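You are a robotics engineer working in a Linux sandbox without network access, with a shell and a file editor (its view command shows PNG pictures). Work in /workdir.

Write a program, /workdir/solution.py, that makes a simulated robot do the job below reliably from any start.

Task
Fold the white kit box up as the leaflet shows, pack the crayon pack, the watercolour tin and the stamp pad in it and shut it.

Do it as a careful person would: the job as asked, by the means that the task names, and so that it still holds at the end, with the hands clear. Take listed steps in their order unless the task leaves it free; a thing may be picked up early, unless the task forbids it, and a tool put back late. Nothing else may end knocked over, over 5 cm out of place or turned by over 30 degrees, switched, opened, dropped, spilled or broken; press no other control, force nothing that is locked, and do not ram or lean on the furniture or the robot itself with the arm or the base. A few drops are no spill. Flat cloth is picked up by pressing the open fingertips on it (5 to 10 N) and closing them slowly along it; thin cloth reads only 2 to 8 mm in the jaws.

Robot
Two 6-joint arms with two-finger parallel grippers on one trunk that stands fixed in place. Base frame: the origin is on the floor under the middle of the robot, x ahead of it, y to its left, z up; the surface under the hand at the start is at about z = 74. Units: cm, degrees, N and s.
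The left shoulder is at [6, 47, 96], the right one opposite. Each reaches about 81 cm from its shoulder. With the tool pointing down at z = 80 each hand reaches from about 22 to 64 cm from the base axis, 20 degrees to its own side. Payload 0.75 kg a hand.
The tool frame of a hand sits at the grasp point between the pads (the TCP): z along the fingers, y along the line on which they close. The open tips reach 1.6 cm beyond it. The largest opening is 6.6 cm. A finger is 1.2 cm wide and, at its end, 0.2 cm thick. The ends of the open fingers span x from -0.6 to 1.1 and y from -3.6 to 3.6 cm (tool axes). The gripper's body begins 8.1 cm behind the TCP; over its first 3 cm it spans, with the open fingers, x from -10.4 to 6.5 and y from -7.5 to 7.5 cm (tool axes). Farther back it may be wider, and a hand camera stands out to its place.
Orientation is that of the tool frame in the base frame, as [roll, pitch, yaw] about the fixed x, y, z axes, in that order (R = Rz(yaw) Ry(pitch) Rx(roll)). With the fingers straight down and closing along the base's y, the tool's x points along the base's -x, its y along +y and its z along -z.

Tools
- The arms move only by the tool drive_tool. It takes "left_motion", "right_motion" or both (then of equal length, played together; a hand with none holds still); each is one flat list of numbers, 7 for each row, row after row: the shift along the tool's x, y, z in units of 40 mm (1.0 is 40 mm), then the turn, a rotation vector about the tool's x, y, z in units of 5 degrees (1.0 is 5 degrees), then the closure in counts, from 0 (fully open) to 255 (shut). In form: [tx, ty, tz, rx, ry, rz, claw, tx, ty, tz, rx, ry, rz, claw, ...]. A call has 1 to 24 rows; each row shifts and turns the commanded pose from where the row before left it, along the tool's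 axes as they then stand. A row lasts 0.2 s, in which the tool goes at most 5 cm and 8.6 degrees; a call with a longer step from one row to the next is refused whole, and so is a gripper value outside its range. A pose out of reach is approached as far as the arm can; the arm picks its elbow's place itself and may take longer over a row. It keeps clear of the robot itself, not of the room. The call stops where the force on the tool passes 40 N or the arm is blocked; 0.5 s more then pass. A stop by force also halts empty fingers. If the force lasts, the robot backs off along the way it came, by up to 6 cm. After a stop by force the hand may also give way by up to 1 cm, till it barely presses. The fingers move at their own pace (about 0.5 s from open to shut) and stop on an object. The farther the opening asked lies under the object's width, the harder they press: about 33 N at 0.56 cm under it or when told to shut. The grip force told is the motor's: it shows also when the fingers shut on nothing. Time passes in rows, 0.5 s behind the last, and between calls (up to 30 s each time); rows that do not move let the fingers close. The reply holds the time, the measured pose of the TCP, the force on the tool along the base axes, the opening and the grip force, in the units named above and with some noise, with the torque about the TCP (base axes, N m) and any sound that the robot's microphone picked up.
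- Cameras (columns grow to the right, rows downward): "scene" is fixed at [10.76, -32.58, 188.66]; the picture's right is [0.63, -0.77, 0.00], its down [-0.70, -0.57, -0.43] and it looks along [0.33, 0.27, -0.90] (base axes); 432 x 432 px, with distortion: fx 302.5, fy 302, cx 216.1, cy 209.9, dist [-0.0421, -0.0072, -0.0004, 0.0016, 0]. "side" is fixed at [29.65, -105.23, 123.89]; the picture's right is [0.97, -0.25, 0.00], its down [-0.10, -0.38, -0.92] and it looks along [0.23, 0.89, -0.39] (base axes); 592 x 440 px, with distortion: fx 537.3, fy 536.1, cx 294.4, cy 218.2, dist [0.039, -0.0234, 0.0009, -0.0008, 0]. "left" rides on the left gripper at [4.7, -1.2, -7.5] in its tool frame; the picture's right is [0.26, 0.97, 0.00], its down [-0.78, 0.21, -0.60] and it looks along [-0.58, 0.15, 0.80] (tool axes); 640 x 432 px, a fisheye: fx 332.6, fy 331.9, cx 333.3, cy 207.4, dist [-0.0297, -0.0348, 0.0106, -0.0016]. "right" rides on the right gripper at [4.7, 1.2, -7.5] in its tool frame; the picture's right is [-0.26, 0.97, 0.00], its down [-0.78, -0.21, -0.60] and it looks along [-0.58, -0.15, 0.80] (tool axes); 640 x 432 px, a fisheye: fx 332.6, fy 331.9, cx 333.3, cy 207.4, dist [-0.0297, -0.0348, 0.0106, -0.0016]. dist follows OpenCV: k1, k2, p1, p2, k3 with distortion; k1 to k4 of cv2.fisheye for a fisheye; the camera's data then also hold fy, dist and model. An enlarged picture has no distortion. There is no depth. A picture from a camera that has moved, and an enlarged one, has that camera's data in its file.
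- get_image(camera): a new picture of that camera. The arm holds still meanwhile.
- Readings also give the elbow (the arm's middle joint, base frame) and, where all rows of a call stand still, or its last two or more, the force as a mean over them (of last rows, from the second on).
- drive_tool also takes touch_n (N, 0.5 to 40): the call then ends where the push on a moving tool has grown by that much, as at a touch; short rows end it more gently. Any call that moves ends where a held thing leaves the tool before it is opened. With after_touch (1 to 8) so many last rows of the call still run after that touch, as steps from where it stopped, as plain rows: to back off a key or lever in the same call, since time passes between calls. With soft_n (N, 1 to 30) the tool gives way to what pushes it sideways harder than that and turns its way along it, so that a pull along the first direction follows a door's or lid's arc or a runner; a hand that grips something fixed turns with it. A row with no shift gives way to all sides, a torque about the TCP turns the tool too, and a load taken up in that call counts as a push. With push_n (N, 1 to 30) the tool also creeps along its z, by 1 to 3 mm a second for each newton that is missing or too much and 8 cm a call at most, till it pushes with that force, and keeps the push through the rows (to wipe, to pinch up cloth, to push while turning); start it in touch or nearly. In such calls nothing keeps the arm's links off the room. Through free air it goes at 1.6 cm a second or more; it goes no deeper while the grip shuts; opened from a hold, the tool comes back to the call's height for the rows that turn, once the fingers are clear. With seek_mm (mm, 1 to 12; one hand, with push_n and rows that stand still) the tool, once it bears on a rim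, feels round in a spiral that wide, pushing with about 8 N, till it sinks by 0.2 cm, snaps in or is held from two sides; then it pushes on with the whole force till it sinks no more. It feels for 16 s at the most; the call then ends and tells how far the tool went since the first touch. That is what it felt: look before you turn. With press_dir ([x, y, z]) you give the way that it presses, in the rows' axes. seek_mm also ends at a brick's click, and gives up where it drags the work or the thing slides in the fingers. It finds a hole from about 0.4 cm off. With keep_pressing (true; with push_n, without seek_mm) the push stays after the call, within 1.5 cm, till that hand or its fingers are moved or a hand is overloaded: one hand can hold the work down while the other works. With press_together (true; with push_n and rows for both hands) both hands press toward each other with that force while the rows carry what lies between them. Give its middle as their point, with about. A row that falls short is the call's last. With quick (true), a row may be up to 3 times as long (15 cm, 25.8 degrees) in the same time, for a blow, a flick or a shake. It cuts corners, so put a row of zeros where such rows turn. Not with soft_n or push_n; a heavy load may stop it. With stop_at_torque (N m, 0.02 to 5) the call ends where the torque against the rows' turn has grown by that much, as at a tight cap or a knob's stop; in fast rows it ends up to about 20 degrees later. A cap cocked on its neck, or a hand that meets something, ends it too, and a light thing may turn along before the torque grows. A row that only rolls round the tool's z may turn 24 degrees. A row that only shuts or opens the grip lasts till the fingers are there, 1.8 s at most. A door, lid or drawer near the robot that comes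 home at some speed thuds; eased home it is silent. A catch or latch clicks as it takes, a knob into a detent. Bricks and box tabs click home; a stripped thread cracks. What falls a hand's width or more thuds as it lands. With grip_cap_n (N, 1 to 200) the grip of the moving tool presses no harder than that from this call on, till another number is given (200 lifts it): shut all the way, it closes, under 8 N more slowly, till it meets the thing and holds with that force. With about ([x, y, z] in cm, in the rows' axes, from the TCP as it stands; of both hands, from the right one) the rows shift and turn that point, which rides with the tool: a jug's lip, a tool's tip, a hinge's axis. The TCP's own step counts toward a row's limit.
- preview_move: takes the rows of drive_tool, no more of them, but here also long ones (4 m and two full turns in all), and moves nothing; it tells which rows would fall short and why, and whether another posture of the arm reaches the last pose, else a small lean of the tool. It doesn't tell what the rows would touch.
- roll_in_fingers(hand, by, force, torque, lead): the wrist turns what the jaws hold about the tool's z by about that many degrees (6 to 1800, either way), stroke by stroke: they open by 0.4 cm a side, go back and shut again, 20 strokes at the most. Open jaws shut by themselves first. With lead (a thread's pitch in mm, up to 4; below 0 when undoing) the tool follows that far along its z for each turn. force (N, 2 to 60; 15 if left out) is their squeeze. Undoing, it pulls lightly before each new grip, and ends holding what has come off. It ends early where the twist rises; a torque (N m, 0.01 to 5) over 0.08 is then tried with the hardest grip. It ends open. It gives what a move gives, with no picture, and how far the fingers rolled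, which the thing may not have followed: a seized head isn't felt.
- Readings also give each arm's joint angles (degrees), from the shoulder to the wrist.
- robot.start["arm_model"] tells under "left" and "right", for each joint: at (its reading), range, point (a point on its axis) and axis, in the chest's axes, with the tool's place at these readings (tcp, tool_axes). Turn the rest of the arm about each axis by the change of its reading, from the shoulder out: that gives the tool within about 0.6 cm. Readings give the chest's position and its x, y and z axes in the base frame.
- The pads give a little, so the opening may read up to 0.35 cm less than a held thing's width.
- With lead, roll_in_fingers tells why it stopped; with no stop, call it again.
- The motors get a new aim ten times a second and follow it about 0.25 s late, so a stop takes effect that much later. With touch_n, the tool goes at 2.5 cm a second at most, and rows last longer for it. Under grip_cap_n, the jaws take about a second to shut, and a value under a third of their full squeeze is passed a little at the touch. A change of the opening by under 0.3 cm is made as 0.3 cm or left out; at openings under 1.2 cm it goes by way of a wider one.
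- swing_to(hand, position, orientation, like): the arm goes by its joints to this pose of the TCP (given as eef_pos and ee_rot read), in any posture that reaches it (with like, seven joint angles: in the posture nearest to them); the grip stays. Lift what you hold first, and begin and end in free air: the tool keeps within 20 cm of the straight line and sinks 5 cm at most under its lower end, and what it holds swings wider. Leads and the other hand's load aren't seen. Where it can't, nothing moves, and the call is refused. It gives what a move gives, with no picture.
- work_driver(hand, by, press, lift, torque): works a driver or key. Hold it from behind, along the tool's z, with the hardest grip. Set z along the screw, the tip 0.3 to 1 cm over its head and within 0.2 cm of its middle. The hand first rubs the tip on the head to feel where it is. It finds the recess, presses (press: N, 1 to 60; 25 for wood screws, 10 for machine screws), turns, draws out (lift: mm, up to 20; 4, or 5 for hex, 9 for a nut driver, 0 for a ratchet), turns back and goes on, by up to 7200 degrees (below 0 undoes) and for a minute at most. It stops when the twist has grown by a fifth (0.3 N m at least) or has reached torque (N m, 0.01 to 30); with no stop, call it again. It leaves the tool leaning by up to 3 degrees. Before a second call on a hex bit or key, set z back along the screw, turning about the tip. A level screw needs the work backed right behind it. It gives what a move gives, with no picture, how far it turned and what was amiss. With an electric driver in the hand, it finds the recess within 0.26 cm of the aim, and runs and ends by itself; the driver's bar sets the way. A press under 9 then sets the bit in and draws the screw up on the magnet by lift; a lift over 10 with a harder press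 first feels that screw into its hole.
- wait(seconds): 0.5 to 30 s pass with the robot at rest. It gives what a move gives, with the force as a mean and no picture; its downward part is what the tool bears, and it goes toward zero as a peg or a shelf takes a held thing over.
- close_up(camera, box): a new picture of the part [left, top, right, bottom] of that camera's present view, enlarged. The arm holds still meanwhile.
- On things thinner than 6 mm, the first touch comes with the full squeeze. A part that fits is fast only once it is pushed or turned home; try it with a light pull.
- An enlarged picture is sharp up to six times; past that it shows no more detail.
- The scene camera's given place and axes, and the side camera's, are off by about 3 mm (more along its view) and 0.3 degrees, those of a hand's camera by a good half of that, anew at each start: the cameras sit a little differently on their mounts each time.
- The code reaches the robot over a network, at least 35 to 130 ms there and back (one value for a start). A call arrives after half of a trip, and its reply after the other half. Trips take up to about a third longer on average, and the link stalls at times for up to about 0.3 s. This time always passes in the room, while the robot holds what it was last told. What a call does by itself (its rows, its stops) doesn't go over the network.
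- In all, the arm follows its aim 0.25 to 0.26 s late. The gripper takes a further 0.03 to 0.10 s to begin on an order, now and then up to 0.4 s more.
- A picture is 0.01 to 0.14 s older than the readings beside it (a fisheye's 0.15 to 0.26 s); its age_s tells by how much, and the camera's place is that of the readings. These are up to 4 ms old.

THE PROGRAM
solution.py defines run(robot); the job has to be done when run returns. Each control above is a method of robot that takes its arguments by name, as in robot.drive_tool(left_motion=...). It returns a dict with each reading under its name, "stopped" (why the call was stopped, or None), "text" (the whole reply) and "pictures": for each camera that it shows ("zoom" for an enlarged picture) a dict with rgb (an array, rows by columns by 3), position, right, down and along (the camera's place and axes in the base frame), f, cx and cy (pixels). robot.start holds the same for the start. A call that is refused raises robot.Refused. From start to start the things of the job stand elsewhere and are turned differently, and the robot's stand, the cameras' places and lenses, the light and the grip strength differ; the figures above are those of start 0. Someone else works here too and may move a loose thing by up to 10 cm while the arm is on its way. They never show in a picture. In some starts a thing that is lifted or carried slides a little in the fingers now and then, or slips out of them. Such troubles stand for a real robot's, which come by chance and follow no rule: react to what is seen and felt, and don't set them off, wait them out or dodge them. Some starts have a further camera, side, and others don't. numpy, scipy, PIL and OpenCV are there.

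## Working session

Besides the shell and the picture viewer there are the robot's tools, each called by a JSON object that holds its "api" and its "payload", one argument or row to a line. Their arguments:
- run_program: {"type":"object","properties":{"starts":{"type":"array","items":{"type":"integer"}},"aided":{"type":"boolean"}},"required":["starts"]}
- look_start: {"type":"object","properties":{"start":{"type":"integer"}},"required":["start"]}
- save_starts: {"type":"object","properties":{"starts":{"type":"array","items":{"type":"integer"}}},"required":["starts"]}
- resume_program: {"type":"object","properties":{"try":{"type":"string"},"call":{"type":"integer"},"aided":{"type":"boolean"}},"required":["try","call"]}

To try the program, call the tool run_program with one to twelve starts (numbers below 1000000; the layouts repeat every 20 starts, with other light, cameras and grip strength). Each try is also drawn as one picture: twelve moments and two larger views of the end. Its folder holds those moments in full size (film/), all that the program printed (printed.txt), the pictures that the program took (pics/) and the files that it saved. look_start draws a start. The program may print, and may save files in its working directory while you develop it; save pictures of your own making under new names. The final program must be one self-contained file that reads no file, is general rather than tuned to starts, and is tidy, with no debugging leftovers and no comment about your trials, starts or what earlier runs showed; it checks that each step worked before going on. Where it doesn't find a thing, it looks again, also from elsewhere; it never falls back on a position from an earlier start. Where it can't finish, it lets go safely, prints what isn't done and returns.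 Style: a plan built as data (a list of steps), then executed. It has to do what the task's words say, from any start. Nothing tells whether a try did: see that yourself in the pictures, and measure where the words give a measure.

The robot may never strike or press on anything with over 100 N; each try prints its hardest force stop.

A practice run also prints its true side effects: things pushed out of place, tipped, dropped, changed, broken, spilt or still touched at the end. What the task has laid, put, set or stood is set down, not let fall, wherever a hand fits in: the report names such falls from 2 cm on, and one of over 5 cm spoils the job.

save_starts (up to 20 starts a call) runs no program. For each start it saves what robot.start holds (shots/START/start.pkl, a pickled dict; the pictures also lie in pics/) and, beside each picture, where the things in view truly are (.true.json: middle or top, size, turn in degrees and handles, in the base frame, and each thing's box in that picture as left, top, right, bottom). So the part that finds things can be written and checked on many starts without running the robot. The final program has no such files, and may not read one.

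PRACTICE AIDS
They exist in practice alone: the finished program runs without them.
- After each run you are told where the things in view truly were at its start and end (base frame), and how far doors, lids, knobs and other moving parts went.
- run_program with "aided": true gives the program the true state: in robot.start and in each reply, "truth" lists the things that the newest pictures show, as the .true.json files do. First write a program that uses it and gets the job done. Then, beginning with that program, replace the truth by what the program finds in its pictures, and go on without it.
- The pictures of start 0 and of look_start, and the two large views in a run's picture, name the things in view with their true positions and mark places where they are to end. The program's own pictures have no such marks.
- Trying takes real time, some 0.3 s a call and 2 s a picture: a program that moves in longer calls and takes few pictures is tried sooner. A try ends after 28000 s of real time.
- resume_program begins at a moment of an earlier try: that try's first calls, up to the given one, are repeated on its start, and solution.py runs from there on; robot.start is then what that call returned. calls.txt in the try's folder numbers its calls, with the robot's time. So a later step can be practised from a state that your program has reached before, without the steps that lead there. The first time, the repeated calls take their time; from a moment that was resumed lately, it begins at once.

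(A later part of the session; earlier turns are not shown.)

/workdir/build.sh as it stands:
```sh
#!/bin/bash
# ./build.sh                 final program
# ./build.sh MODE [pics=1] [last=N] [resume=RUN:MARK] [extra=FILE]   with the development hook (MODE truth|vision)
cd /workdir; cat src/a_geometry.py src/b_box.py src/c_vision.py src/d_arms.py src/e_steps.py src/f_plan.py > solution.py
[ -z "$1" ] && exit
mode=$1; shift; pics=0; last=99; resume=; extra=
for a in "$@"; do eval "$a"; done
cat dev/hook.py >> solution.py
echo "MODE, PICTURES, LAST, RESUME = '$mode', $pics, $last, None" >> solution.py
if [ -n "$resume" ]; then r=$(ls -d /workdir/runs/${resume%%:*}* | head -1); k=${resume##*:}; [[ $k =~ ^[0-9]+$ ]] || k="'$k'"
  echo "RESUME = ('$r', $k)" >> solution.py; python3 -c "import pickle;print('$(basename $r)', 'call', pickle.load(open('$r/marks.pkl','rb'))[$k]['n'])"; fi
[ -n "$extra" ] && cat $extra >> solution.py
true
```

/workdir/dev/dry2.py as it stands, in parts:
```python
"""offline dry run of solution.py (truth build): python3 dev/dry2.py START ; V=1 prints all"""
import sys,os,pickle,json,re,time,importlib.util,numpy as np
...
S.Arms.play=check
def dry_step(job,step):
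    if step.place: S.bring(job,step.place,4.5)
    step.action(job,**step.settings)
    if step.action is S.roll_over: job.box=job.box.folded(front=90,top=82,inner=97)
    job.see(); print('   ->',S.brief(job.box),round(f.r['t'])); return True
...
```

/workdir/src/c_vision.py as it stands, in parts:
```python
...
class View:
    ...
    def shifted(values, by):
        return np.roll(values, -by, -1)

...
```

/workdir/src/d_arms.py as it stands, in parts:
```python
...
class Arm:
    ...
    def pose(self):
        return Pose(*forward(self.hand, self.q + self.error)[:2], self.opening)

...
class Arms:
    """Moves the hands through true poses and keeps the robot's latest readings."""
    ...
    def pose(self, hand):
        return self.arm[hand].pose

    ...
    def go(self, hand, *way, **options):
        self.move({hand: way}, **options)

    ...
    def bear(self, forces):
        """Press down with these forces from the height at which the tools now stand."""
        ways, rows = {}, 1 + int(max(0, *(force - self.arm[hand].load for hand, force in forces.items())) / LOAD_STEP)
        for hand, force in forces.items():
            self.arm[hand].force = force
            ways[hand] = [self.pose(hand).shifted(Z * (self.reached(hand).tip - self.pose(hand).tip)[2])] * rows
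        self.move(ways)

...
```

```bash
cd /workdir; cat src/c_vision.py
```

```text
# ---------------------------------------------------------------- the eyes
# A state is projected into all pictures, and edges are looked for across each visible stretch of
# its borders. A beam search picks the edges that agree with each other, and so corrects the state,
# the places of the fixed cameras and the readings of the arms together.

FIXED_CAMERAS = ("scene", "side")
CAMERAS = (*FIXED_CAMERAS, *HANDS)
SLOTS = {camera: slice(6 * index, 6 * index + 6) for index, camera in enumerate(CAMERAS)}
# Standard deviations. A fixed camera is off by a shift and a turn, an arm by its six joint angles.
LASTING_ERRORS = np.array([0.3, 0.3, 0.45, 0.3, 0.3, 0.3] * 2 + [0.9, 0.6, 0.6, 2.5, 1.2, 2.5] * 2)
PASSING_ERRORS = np.array([0.02, 0.02, 0.02, 0.02, 0.02, 0.02] * 2 + [0.35, 0.4, 0.35, 0.4, 0.5, 0.5] * 2)
STILL_SPREAD = np.array([1.0, 1.0, 0.4, 2.5, 2.5, 3.0] + [6.0 if crease in ("back", "lid") else 4.0 for crease in CREASES])
MOVED_SPREAD = np.array([1.5, 1.5, 0.8, 4.0, 4.0, 5.0] + [4.0 if crease == "top" else 10.0 for crease in CREASES])
GOODS_SPREAD = np.array([1.2, 1.2, 0.5, 1.5, 1.5, 8.0] + [0.01] * 5)
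HELD_SPREAD = np.array([1.0, 1.0, 0.8, 8.0, 8.0, 4.0] + [0.01] * 5)
EDGE_NOISE = 0.13
TAP, CHOICES, BEAM = 0.1, 6, 40  # spacing of the samples across a border; edges and hypotheses kept
WORK_AREA = ([25, -42, TABLE], [65, 48, TABLE])
Fit = namedtuple("Fit", "state errors covariance score seen found")


def ramp(values, low, high):
    return np.clip((values - low) / (high - low), 0, 1)


def normed(vectors):
    return vectors / np.linalg.norm(vectors, axis=-1, keepdims=True)


def twists(axes, points):
    """The motions of one degree about each of some lines, as a turn and the origin's shift."""
    return np.radians(np.hstack([axes, np.cross(points, axes)]))


def free_twists(point):
    return np.vstack([np.eye(3, 6, 3), twists(np.eye(3), point)])


def state_twists(state):
    creases = [(state.frame(name)[0] @ [*panel.axis, 0], state.point(name, *panel.pivot))
               for name, panel in state.shape.panels.items() if panel.parent]
    return np.vstack([free_twists(state.middle), twists(*map(np.array, zip(*creases)))])


def joint_twists(hand, q):
    _, axes, wrist, elbow = forward(hand, q)
    level, forearm = rot(Z, MIRROR[hand] * q[0])[:, 1], unit(wrist - elbow)
    pitch = rot(forearm, MIRROR[hand] * q[3]) @ level
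    return twists(np.array([Z * MIRROR[hand], level, level, forearm * MIRROR[hand], pitch, axes[:, 2] * MIRROR[hand]]),
                  np.array([SHOULDER[hand], SHOULDER[hand], elbow, wrist, wrist, wrist]))


def robot_solids(arms):
    """Points that span the convex parts of the robot, with some margin."""
    cube = corners(*[[-1, 1]] * 3)
    solids = [np.vstack([along(a, b, 10.0) for a, b in itertools.combinations(corners(*zip(*STAND)), 2)])]
    for hand in HANDS:
        pose, (wrist, elbow) = arms.reached(hand), forward(hand, arms.read_joints(hand))[2:]
        solids += [(part.points[::3, None] + 0.35 * cube).reshape(-1, 3) @ pose.R.T + pose.p
                   for part in hand_solids(hand, round(pose.opening * 4) / 4)]
        for a, b, radius in ((wrist, elbow, 3.5), (elbow, SHOULDER[hand], 4.5), (SHOULDER[hand], SHOULDER[hand] - Z * 9, 8)):
            solids.append((along(a, b, 8.0)[:, None] + radius * cube).reshape(-1, 3))
    return solids


def pixels(picture, local):
    """Where points, given in a camera's own axes, lie in its picture."""
    if picture.get("model") == "fisheye":
        radius = np.hypot(local[..., 0], local[..., 1]) + 1e-9
        angle = np.minimum(np.arctan2(radius, local[..., 2]), 1.5)
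        scale = angle * np.polyval([*picture["dist"][::-1], 1], angle ** 2) / radius
    else:
        scale = 1 / np.maximum(local[..., 2], 1.0)
    return local[..., :2] * scale[..., None] * [picture["f"], picture.get("fy", picture["f"])] + [picture["cx"], picture["cy"]]


def camera_axes(picture):
    return np.column_stack([picture[axis] for axis in ("right", "down", "along")])


class View:
    """One picture, and the place of its camera."""

    def __init__(self, camera, picture, white, arms, errors):
        self.camera, self.picture = camera, picture
        if camera in HANDS:
            self.q, self.tool = arms.read_joints(camera), arms.read_pose(camera)
        self.locate(errors)
        self.rgb = (cv2.GaussianBlur(picture["rgb"].astype(np.float32), (0, 0), 0.7) + 8) / np.float32(white + 8)
        self.light = np.log(self.rgb.mean(2))
        self.blue = cv2.GaussianBlur(np.log(self.rgb[..., 2] / self.rgb[..., 0]), (0, 0), 0.8)
        near_robot = np.zeros(self.light.shape, np.uint8)
        for points in robot_solids(arms):
            points = points[(points - self.position) @ self.axes[:, 2] > 1]
            if len(points):
                cv2.fillConvexPoly(near_robot, cv2.convexHull(np.int32(self.pixels(points))), 1)
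        dark = (self.light < -2.4) | (near_robot > 0) & (self.light < np.where(np.abs(self.blue) < 0.13, -0.65, -1.7))
        dark = cv2.morphologyEx(np.uint8(dark), cv2.MORPH_OPEN, np.ones((5, 5)))
        self.clear = 1 - np.float32(cv2.dilate(dark, np.ones((7, 7))))

    def locate(self, errors):
        error, place, axes = errors[SLOTS[self.camera]], np.array(self.picture["position"]), camera_axes(self.picture)
        if self.camera in HANDS:
            true = Pose(*forward(self.camera, self.q + error)[:2], 0)
            turn = true.R @ self.tool.R.T
            self.position, self.axes = true.p + turn @ (place - self.tool.p), turn @ axes
            self.twists = joint_twists(self.camera, self.q + error)
        else:
            self.position, self.axes = place + error[:3], from_rotvec(np.radians(error[3:])) @ axes
            self.twists = free_twists(self.position)

    def pixels(self, points):
        return pixels(self.picture, (points - self.position) @ self.axes)

    def look_for(self, hue):
        """Map what darkens at the thing's edge, what lies around it and what looks like it; card has no hue."""
        if hue is None:
            likeness = ramp(self.light, -0.9, -0.5) * ramp(np.abs(self.blue), 0.16, 0.08)
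            maps = self.light, ramp(self.blue, 0.05, 0.2), likeness, self.clear
        else:
            hsv = cv2.cvtColor(self.rgb, cv2.COLOR_RGB2HSV)
            likeness = ramp(hsv[..., 1], 0.38, 0.52) * ramp(np.abs(wrap(hsv[..., 0] - hue)), 20, 10) * (self.light > -2.6)
            labels = np.zeros(likeness.shape, np.float32)
            for patch in cv2.findContours(np.uint8(likeness > 0.5), cv2.RETR_EXTERNAL, cv2.CHAIN_APPROX_SIMPLE)[0]:
                cv2.fillConvexPoly(labels, cv2.convexHull(patch), 1)
            likeness = np.maximum(likeness, labels)
            maps = likeness / 2, 1 - likeness, likeness, np.maximum(self.clear, cv2.dilate(likeness, np.ones((5, 5))))
        self.maps = np.float32(np.dstack(maps))

    def sample(self, points):
        spots = np.float32(self.pixels(points)).reshape(-1, points.shape[-2], 2)
        return np.moveaxis(cv2.remap(self.maps, spots, None, cv2.INTER_LINEAR).reshape(*points.shape[:-1], 4), -1, 0)


def first_hits(state, eye, points):
    """For each panel, where the rays from an eye to some points meet it, as shares of their lengths."""
    axes, origins = map(np.array, zip(*map(state.frame, state.shape.names)))
    eyes, rays = np.einsum("pi,pij->pj", eye - origins, axes)[:, None], (points.reshape(-1, 3) - eye) @ axes
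    shares = -eyes[..., 2] / (rays[..., 2] + 1e-9)
    met = state.shape.contain(eyes + shares[..., None] * rays) & (shares > 0)
    return np.where(met, shares, np.inf).reshape(-1, *points.shape[:-1])


Borders = namedtuple("Borders", "owner points across face visible backed")


def visible_borders(state, view, whole=False):
    """The stretches of a state's borders that show as edges in a view."""
    shape = state.shape
    axes, origins = (np.array(part)[shape.owner] for part in zip(*map(state.frame, shape.names)))
    points = shape.stretches @ axes.transpose(0, 2, 1) + origins[:, None]
    outward, normal = np.einsum("sij,sj->si", axes, shape.outward), axes[:, :, 2]
    sight, tangent = normed(points[:, 2] - view.position), normed(points[:, -1] - points[:, 0])
    across = normed(np.cross(tangent, sight))
    across *= np.sign((across * outward).sum(1))[:, None]
    others = (np.arange(len(shape.names))[:, None] != shape.owner)[..., None]
    hidden = ((first_hits(state, view.position, points - 0.2 * outward[:, None]) < 1) & others).any(0)
    beyond = np.where(others, first_hits(state, view.position, points + 0.25 * across[:, None]), np.inf)
    folded_on = (np.isfinite(beyond) & shape.joined[..., None]).any(0)
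    spots, size = view.pixels(points), view.light.shape[::-1]
    visible = ~hidden & ~folded_on & (beyond.min(0) > 0.99) & (whole | ((spots > -40) & (spots < np.add(size, 40))).all(-1))
    keep = (visible.sum(1) >= 2) & (np.abs((tangent * sight).sum(1)) < 0.93)
    # The visible face ends this far from the middle of the card; a negative value leaves the cut in view.
    face = -np.sign((normal * sight).sum(1)) * (normal * across).sum(1)
    face = shape.thickness / 2 * np.where(shape.joined.any(0), 1, face)
    return Borders(*(part[keep] for part in (shape.owner, points, across, face, visible, np.isfinite(beyond).any(0))))


def edge_evidence(borders, view, reach):
    """How much speaks for each stretch's edge at each offset across it, and how much of the stretch is in the clear."""
    taps = round(reach / TAP) + 8
    offsets = np.abs(borders.face)[:, None] + TAP * np.arange(-taps, taps + 1)
    light, outside, likeness, clear = view.sample(borders.points[:, :, None] + (offsets[..., None] * borders.across[:, None])[:, None])

    def shifted(values, by):
        return np.roll(values, -by, -1)

    slope = shifted(light, 1) - shifted(light, -1)
    cut = np.round((borders.face - np.abs(borders.face)) / TAP).astype(int)
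    falling = np.take_along_axis(-slope, (np.arange(2 * taps + 1) + cut[:, None])[:, None], -1)
    falling, rising = (np.maximum(step - 0.02, 0) / (np.abs(step) + 0.12) for step in (falling, slope))
    parting = np.clip(shifted(outside, 2) - shifted(outside, -2), 0, 1)
    strength = np.where(borders.backed[..., None], np.where(cut[:, None, None] < 0, 0.6, 0.75) * (falling + rising),
                        0.65 * falling * (1 - shifted(outside, -4)) + 0.55 * parting)
    clear = clear * borders.visible[..., None]
    strength = (strength - 0.15) * clear
    slants = [sum(shifted(strength[:, row], round(slant * (row - 2) / 2)) for row in range(5)) - 0.06 * abs(slant)
              for slant in range(-4, 5)]
    return 1.5 * np.max(slants, 0)[:, 8:-8], clear[..., taps].mean(1)


def beam_search(rows, offsets, gains, mean, covariance):
    """The change that best explains the clues. Each has a row that tells how a change moves it, and
    some offsets at which it may lie, with what speaks for each."""
    noises = EDGE_NOISE ** 2 + (0.1 * offsets) ** 2
    means, covariances, scores = mean[None], covariance[None], np.zeros(1)
    for i in np.argsort(-gains[:, 0])[:np.sum(gains[:, 0] > 0.5)]:
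        leverage = covariances @ rows[i]
        variance = (leverage @ rows[i])[:, None] + noises[i]
        surprise = offsets[i] - (means @ rows[i])[:, None]
        matched = gains[i] - (surprise ** 2 / variance + np.log(variance / EDGE_NOISE ** 2)) / 2
        foretold = ((matched > 0) & (variance < 2 * noises[i])).any(1)
        options = scores[:, None] + np.c_[matched, np.where(foretold, -np.inf, 0)]
        best = np.argsort(-options, None)[:BEAM]
        parent, choice = np.unravel_index(best[options.flat[best] > options.max() - 12], options.shape)
        gain = leverage[parent] * np.c_[1 / variance, 0 * scores][parent, choice, None]
        means = means[parent] + gain * np.c_[surprise, 0 * scores][parent, choice, None]
        covariances, scores = covariances[parent] - gain[:, :, None] * leverage[parent, None], options[parent, choice]
    return means[0], covariances[0]


def motion_rows(state, owners, points, directions, camera=None, camera_twists=None):
    """How the state's changes and a camera's errors move points on panels along directions."""
    lines = np.hstack([np.cross(points, directions), directions])
    moved = np.hstack([np.ones((len(owners), 6)), state.shape.carried[owners]])
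    errors = np.zeros((len(owners), len(LASTING_ERRORS)))
    if camera:
        errors[:, SLOTS[camera]] = -lines @ camera_twists.T
    return np.hstack([lines @ state_twists(state).T * moved, errors])


def edge_clues(state, view, reach):
    borders = visible_borders(state, view)
    if len(borders.owner):
        evidence = edge_evidence(borders, view, reach)[0]
        peaks = np.where(evidence >= cv2.dilate(evidence, np.ones((1, 5))), evidence, 0)
        taps = np.argsort(-peaks, 1)[:, :CHOICES]
        yield (motion_rows(state, borders.owner, borders.points[:, 2], borders.across, view.camera, view.twists),
               TAP * (taps - evidence.shape[1] // 2), np.take_along_axis(peaks, taps, 1))


def contact_clues(rows, gaps, gain):
    return rows, np.repeat(gaps[:, None], CHOICES, 1), np.outer(np.full(len(gaps), gain), np.eye(CHOICES)[0])


def table_clues(state):
    """The corners of the base may well lie on the table, where they are close to it."""
    points = np.array([state(*corner) for corner in state.shape.panels["base"].outline])
    return contact_clues(motion_rows(state, [0] * 4, points, np.tile(Z, (4, 1))), TABLE + state.shape.thickness / 2 - points[:, 2], 3.0)


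def grip_clues(state, grip, q):
    """A pinched panel lies along the pads."""
    place, axes = forward(grip.hand, q)[:2]
    points, normal = place + np.array([[-2, 0, 1], [2, 0, 1], [0, 0, -1.5]]) @ axes.T, state.frame(grip.panel)[0][:, 2]
    rows = motion_rows(state, [state.shape.names.index(grip.panel)] * 3, points, np.tile(normal, (3, 1)),
                       grip.hand, joint_twists(grip.hand, q))
    return contact_clues(rows, state.local(points, grip.panel)[:, 2], 5.0)


def fit(start, errors, covariance, views, contacts):
    """Fit a state and the errors of cameras and arms to the views, given the covariance of both."""
    state, now, count = start, errors, len(covariance) - len(errors)
    for reach in (3.5, 1.0):
        clues = contacts(state, now)
        for view in views:
            view.locate(now)
            clues += edge_clues(state, view, reach)
        if not clues:
            return Fit(start, errors, covariance, -np.inf, *np.zeros((2, len(start.shape.names))))
        change, spread = beam_search(*map(np.concatenate, zip(*clues)), np.r_[state.change_to(start), errors - now], covariance)
        state, now = state.changed(change[:count]), now + change[count:]
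    tallies = np.zeros((3, len(state.shape.names)))
    for view in views:
        view.locate(now)
        borders = visible_borders(state, view)
        if len(borders.owner):
            evidence, clear = edge_evidence(borders, view, 2 * TAP)
            support, weight = np.maximum(evidence.max(1), 0), clear * np.where(borders.backed.any(1), 0.4, 1)
            for tally, values in zip(tallies, (support - 2.0 * weight, weight, weight * (support > 1.2 * clear))):
                np.add.at(tally, borders.owner, values)
    return Fit(state, now, spread, tallies[0].sum(), *tallies[1:])


def wanting(result, share, panels=slice(None)):
    """Whether less than this share of the borders in plain view has been found in the pictures."""
    return result.found[panels].sum() < share * result.seen[panels].sum() - 0.5


def likely_places(state, views, middles, headings, count=3):
    """The state moved to those of the given places and headings where it best covers what looks like it."""
    found = []
    for heading in headings:
        turned, scores = state.turned(Z, heading - state.heading, state.middle), 0
        shifts = np.c_[middles - state.middle[:2], np.zeros(len(middles))][:, None]
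        inside = turned.points()
        for view in views:
            borders = visible_borders(turned, view, whole=True)
            around = (borders.points[:, 2] + 1.3 * borders.across)[~borders.backed.any(1)]
            scores += view.sample(inside[::len(inside) // 60] + shifts)[2].mean(1) - view.sample(around + shifts)[2].mean(1)
        found.append((scores.max(), turned.changed(np.r_[shifts[scores.argmax(), 0], np.zeros(len(state.angles) + 3)])))
    return [place for _, place in sorted(found, key=lambda option: -option[0])[:count]]


def grid(low, high, spacing):
    return corners(*(along(a, b, spacing) for a, b in zip(low[:2], high)), [0])[:, :2]


class Eyes:
    """Takes the pictures, and keeps what they have told of the cameras and of the arms."""

    def __init__(self, arms):
        self.arms = arms
        self.fixed = {camera: picture for camera, picture in arms.robot.start["pictures"].items() if camera in FIXED_CAMERAS}
        self.white, self.box = {}, FLAT
        self.errors, self.covariance = np.zeros(len(LASTING_ERRORS)), np.diag(LASTING_ERRORS ** 2)

    def view(self, camera, points, hue):
        if camera in HANDS:
            reply = self.arms.robot.get_image(camera=camera)
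        else:
            whole = self.fixed[camera]
            spots = pixels(whole, (points[:, None] + corners(*[[-4, 4]] * 3) - whole["position"]) @ camera_axes(whole))
            window = np.clip([spots.min((0, 1)), spots.max((0, 1))], 0, whole["rgb"].shape[1::-1])
            reply = self.arms.robot.close_up(camera=camera, box=np.int32(window).ravel().tolist())
        picture = next(iter(reply["pictures"].values()))
        if camera not in self.white:
            colours = picture["rgb"].reshape(-1, 3)
            self.white[camera] = np.median(colours[colours.sum(1) >= np.percentile(colours.sum(1), 80)], 0)
        view = View(camera, picture, self.white[camera], self.arms, self.errors)
        view.look_for(hue)
        return view

    def views(self, points, hands, hue=None):
        """With one fixed camera alone, both hands' cameras have to give the depth."""
        return [self.view(camera, points, hue) for camera in (*self.fixed, *(hands if len(self.fixed) > 1 else HANDS))]

    def fit(self, start, spread, views, contacts=lambda state, errors: []):
        covariance = np.diag(np.r_[spread, PASSING_ERRORS] ** 2)
        covariance[len(spread):, len(spread):] += self.covariance
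        return fit(start, self.errors, covariance, views, contacts)

    def learn(self, result):
        """Keep the lasting part of the fitted errors, and tell the arms all of theirs."""
        count = len(self.errors)
        prior = self.covariance + np.diag(PASSING_ERRORS ** 2)
        gain = self.covariance @ np.linalg.inv(prior)
        self.errors = self.errors + gain @ (result.errors - self.errors)
        self.covariance = self.covariance - gain @ (prior - result.covariance[-count:, -count:]) @ gain.T
        self.covariance += np.diag(LASTING_ERRORS / 40) ** 2
        for hand in HANDS:
            self.arms.arm[hand].error = result.errors[SLOTS[hand]]

    def fit_box(self, expected, spread, views, grips, lost):
        """The best fit; where parts of it find no edges, other places and angles are tried as well."""
        def contacts(state, errors):
            return [table_clues(state), *(grip_clues(state, grip, self.arms.read_joints(grip.hand) + errors[SLOTS[grip.hand]])
                                          for grip in grips)]

        def better(starts):
            return max([best, *(self.fit(start, spread, views, contacts) for start in starts)], key=lambda result:
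                       result.score - 2.5 * np.log1p((expected.change_to(result.state) / spread) ** 2).sum())

        best = self.fit(expected, spread, views, contacts)
        if lost or wanting(best, 0.7):
            middles = grid(expected.middle - 13.5, expected.middle + 13.5, 1.5)
            headings = expected.heading + (np.arange(-180, 180, 6) if lost else np.arange(-42, 43, 6))
            best = better(likely_places(expected, views[:len(self.fixed)], middles, headings))
        if wanting(best, 0.8):
            best = better(tipped_back(best.state, by) for by in (-15, 15, 30))
        for index, crease in enumerate(CREASES):
            if crease != "top" and wanting(best, 0.65, BLANK.carried[:, index]):
                best = better(best.state.folded({crease: angle}) for angle in range(0, 125, 18))
        return best

    def find_box(self, expected, hands=(), grips=(), lost=False):
        """The box's state near the one expected, or anywhere if it is lost; None if nothing fits."""
        moved = np.abs(self.box.change_to(expected))
        spread = np.clip(STILL_SPREAD + 0.3 * moved, 0, MOVED_SPREAD)
        views = self.views(corners(*zip(*WORK_AREA)) if lost else expected.points(), hands)
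        best = self.fit_box(expected, spread, views, grips, lost)
        self.last = best, views
        if wanting(best, 0.6) or best.found.sum() < 10:
            return None
        self.learn(best)
        # An angle that the pictures hardly tell keeps its value, so that it cannot creep from look to look.
        change, doubt = expected.change_to(best.state), np.sqrt(np.diag(best.covariance))[:len(spread)]
        change[6:] *= (np.abs(change) > 2 * doubt ** 2 / spread)[6:]
        self.box = expected.changed(change)
        return self.box

    def find_goods(self, goods, expected=None, hands=(), spread=GOODS_SPREAD):
        """The state of one of the goods, near the one expected or anywhere on the table; None if nothing fits."""
        views = self.views(expected.points() if expected else corners(*zip(*WORK_AREA)), hands, goods.hue)
        starts = [expected] if expected else likely_places(
            block(goods).placed(0, 0, 0, 0.3), views[:len(self.fixed)], grid(*WORK_AREA, 1.5), np.arange(-180, 0, 15))
        best = max((self.fit(start, spread, views) for start in starts), key=lambda result: result.score)
        self.last = best, views
        if wanting(best, 0.6 if expected else 0.45) or best.found.sum() < 4:
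            return None
        if hands:
            self.learn(best)
        return best.state
```

```bash
cd /workdir; python3 - <<'E'
s=open('dev/dry2.py').read()
s=s.replace("def dry_step(job,step):","""bear=S.Arms.bear
def sinking(a,forces):
    bear(a,forces)
    if sys._getframe(1).f_code.co_name=='push_inner_wall': a.go(S.LEFT,a.pose(S.LEFT).shifted(-0.5*S.Z))
S.Arms.bear=sinking
def dry_step(job,step):""")
open('dev/dry2.py','w').write(s)
E
./build.sh vision && time python3 dev/dry2.py 0
```

```text
== crease the inner wall as a handle
  CLOSE ['make_handle', 'dry_step'] {'left room': -0.6}
  CLOSE ['make_handle', 'dry_step'] {'left room': -0.2}
  CLOSE ['jaws', 'shut_on'] {'left room': -0.2}
   -> [39.  -2.  74.1] th 10 up [0. 0.] top=4 inner=55 47
== raise the near side wall
   -> [ 40.5 -13.   74.2] th 10 up [0. 0.] top=4 inner=55 near=82 96
== raise the far side wall
  CLOSE ['carry', 'raise_side'] {'right ease': -0.4}
  CLOSE ['jaws', 'release'] {'right ease': -0.4}
  CLOSE ['release', 'raise_side'] {'right ease': -0.3}
   -> [36.  -4.  74.2] th 20 up [0. 0.] top=4 inner=55 near=82 far=82 162
== fold in the first two ears
  CLOSE ['carry', 'fold_ears'] {'arms': -0.1}
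  CLOSE ['carry', 'fold_ears'] {'arms': -0.1}
   -> [35.5  1.5 74.1] th -16 up [0. 0.] top=4 inner=55 near=82 NBE=91 far=82 FFE=85 215
== fold in the other two ears
   -> [39.  -5.  74.1] th -24 up [0. 0.] top=4 inner=55 near=82 NFE=85 NBE=91 far=82 FFE=85 FBE=91 266
== crease the back wall
   -> [37.5 -3.  74.1] th -24 up [0. 0.] top=4 inner=52 back=13 near=82 NFE=85 NBE=91 far=82 FFE=85 FBE=91 309
== raise the front wall
  CLOSE ['carry', 'raise_front'] {'arms': -0.3}
  CLOSE ['carry', 'raise_front'] {'arms': -0.4}
   -> [38.  -2.  74.1] th 12 up [0. 0.] front=44 top=4 inner=48 back=13 near=82 NFE=85 NBE=91 far=82 FFE=85 FBE=91 344
== roll the inner wall over
   -> [38.  -2.  74.1] th 12 up [0. 0.] front=90 top=82 inner=97 back=13 near=89 NFE=90 NBE=91 far=89 FFE=90 FBE=91 484
== raise the lid
  CLOSE ['carry', 'raise_lid'] {'arms': -1.2}
  CLOSE ['carry', 'raise_lid'] {'arms': -0.7}
   -> [40.  -2.  74.1] th 15 up [0. 0.] front=90 top=82 inner=97 back=12 lid=30 flap=15 near=89 NFE=90 NBE=91 far=89 FFE=90 FBE=91 519
== fold the near wing
   -> [41.  -1.  74.1] th 10 up [0. 0.] front=90 top=82 inner=97 back=14 lid=25 flap=15 near=89 NFE=90 NBE=91 NW=67 far=89 FFE=90 FBE=91 547
== fold the flap
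   -> [43.   0.  74.1] th -25 up [0. 0.] front=90 top=82 inner=97 back=14 lid=25 flap=67 near=89 NFE=90 NBE=91 NW=67 far=89 FFE=90 FBE=91 570
== fold the far wing
  CHOICE fold_lid_edge 0 ('right', 'far wing', (11.4, -20.8), 140, -1, 10) 0.34 first 0.34
  CLOSE ['travel', 'approach'] {'right ease': -0.5}
   -> [39.5  1.  74.1] th -8 up [0. 0.] front=90 top=82 inner=97 back=14 lid=25 flap=67 near=89 NFE=90 NBE=91 NW=67 far=89 FFE=90 FBE=91 FW=65 597
== flatten the wings
  CHOICE flatten_wings 10  -0.09 first -1.7
   -> [39.5  0.8 74.1] th -8 up [0. 0.] front=90 top=82 inner=97 back=14 lid=8 flap=67 near=89 NFE=90 NBE=91 NW=100 far=89 FFE=90 FBE=91 FW=100 672
== square the back ears
   -> [39.5  0.8 74.1] th -8 up [0. 0.] front=90 top=82 inner=97 back=14 lid=8 flap=67 near=89 NFE=90 NBE=91 NW=100 far=89 FFE=90 FBE=91 FW=100 685
== pack the watercolour tin
   -> [39.5  0.8 74.1] th -8 up [0. 0.] front=90 top=82 inner=97 back=14 lid=8 flap=67 near=89 NFE=90 NBE=91 NW=100 far=89 FFE=90 FBE=91 FW=100 703
== pack the crayons
   -> [39.5  0.8 74.1] th -8 up [0. 0.] front=90 top=82 inner=97 back=14 lid=8 flap=67 near=89 NFE=90 NBE=91 NW=100 far=89 FFE=90 FBE=91 FW=100 720
== pack the stamp pad
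   -> [39.5  0.8 74.1] th -8 up [0. 0.] front=90 top=82 inner=97 back=14 lid=8 flap=67 near=89 NFE=90 NBE=91 NW=100 far=89 FFE=90 FBE=91 FW=100 738
== shut the lid
   -> [39.5  0.8 74.1] th -8 up [0. 0.] front=90 top=82 inner=97 back=90 lid=91 flap=88 near=89 NFE=90 NBE=91 NW=100 far=89 FFE=90 FBE=91 FW=100 811
END [39.5  0.8 74.1] th -8 up [0. 0.] front=90 top=82 inner=97 back=90 lid=91 flap=88 near=89 NFE=90 NBE=91 NW=100 far=89 FFE=90 FBE=91 FW=100 real 8

real	0m8.461s
user	0m8.458s
sys	0m0.110s
```

```bash
cd /workdir; for j in 1 2 3 4; do echo "#### JIT $j"; JIT=$j python3 dev/dry2.py $((j*3)) | grep -v -e '->' | cut -c1-170 | grep -v "CLOSE.*-0\.[0-4]}" | awk '/^==/{h=$0;next}{if(h){print h;h=""};print}'; done
```

```text
#### JIT 1
== fold in the first two ears
  CLOSE ['carry', 'fold_ears'] {'arms': -0.7}
  CLOSE ['carry', 'fold_ears'] {'arms': -0.7}
== raise the lid
Traceback (most recent call last):
  File "/workdir/dev/dry2.py", line 58, in dry_step
    step.action(job,**step.settings)
    ~~~~~~~~~~~^^^^^^^^^^^^^^^^^^^^^
  File "/workdir/solution.py", line 1561, in raise_lid
    job.carry(swinging(hold_back_wall(job, 13)))
    ~~~~~~~~~^^^^^^^^^^^^^^^^^^^^^^^^^^^^^^^^^^^
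  File "/workdir/solution.py", line 1221, in carry
    self.arms.move(ways, pace)
    ~~~~~~~~~~~~~~^^^^^^^^^^^^
  File "/workdir/solution.py", line 964, in move
    raise Setback(f"a way is beyond the {hand} arm's joints")
sol.Setback: a way is beyond the right arm's joints
    {'hand': 'right', 'q': None, 'joints': {'right': array([ 54.02,  36.26,  52.01, -12.46,  98.17,  47.37])}} 

#### JIT 2
== crease the inner wall as a handle
  CHOICE drag 6  0.84 first 0.66
  CLOSE ['make_handle', 'dry_step'] {'left room': -0.6}
== fold the far wing
  CHOICE fold_lid_edge 0 ('right', 'far wing', (11.4, -20.8), 140, -1, 10) -0.25 first -0.25
== flatten the wings
  CHOICE flatten_wings 6  0.12 first -1.69
== shut the lid
END [38.2  1.7 74.1] th -12 up [0. 0.] front=90 top=82 inner=97 back=93 lid=99 flap=84 near=89 NFE=90 NBE=94 NW=95 far=89 FFE=90 FBE=95 FW=100 real 8

#### JIT 3
== crease the inner wall as a handle
  CHOICE drag 6  0.81 first 0.46
  CLOSE ['make_handle', 'dry_step'] {'left room': -0.6}
== crease the back wall
  CHOICE crease_back 2 ('left', 'inner', (-5, 16.2), -78, -1, 0) 0.41 first 0.08
== raise the lid
  CLOSE ['carry', 'raise_lid'] {'arms': -1.4}
  CLOSE ['carry', 'raise_lid'] {'arms': -0.7}
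== flatten the wings
  CHOICE flatten_wings 10  -0.07 first -1.69
== shut the lid
END [39.3  3.5 74.1] th -6 up [0. 0.] front=90 top=82 inner=97 back=96 lid=90 flap=84 near=89 NFE=90 NBE=95 NW=100 far=89 FFE=90 FBE=93 FW=101 real 8

#### JIT 4
== crease the inner wall as a handle
  CHOICE drag 0  0.66 first 0.66
  CLOSE ['make_handle', 'dry_step'] {'left room': -0.6}
== raise the far side wall
  CHOICE raise_side 2 ('left', 'inner', (6, 16.0), -100, -1, 0) 0.47 first 0.28
== crease the back wall
  CHOICE crease_back 2 ('left', 'inner', (-5, 16.2), -78, -1, 0) 0.41 first 0.24
== raise the lid
  CLOSE ['carry', 'raise_lid'] {'arms': -0.6}
  CLOSE ['carry', 'raise_lid'] {'arms': -0.6}
== fold the near wing
  CHOICE fold_lid_edge 8 ('right', 'near wing', (-11.4, -24), 65, -1, 10) 0.7 first -0.41
== fold the far wing
  CHOICE fold_lid_edge 7 ('right', 'far wing', (11.4, -20.8), 130, 1, 10) -2.55 first -3.46
  CLOSE ['travel', 'approach'] {'right room': -1.7}
  CLOSE ['approach', 'take'] {'right room': -1.7}
  CLOSE ['settle', 'take'] {'right room': -1.0}
Traceback (most recent call last):
  File "/workdir/dev/dry2.py", line 58, in dry_step
    step.action(job,**step.settings)
    ~~~~~~~~~~~^^^^^^^^^^^^^^^^^^^^^
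  File "/workdir/solution.py", line 1580, in fold_lid_edge
    job.carry(over)
    ~~~~~~~~~^^^^^^
  File "/workdir/solution.py", line 1221, in carry
    self.arms.move(ways, pace)
    ~~~~~~~~~~~~~~^^^^^^^^^^^^
  File "/workdir/solution.py", line 964, in move
    raise Setback(f"a way is beyond the {hand} arm's joints")
sol.Setback: a way is beyond the right arm's joints
    {'hand': 'right', 'q': array([  28.,   28.,  137.,  155.,   36., -200.]), 'joints': {'right': array([  23.67,   27.11,  132.93,  133.53,   32.28, -176.09])}} 
```

```bash
cd /workdir; ./build.sh vision pics=1
```

```text
(no output)
```

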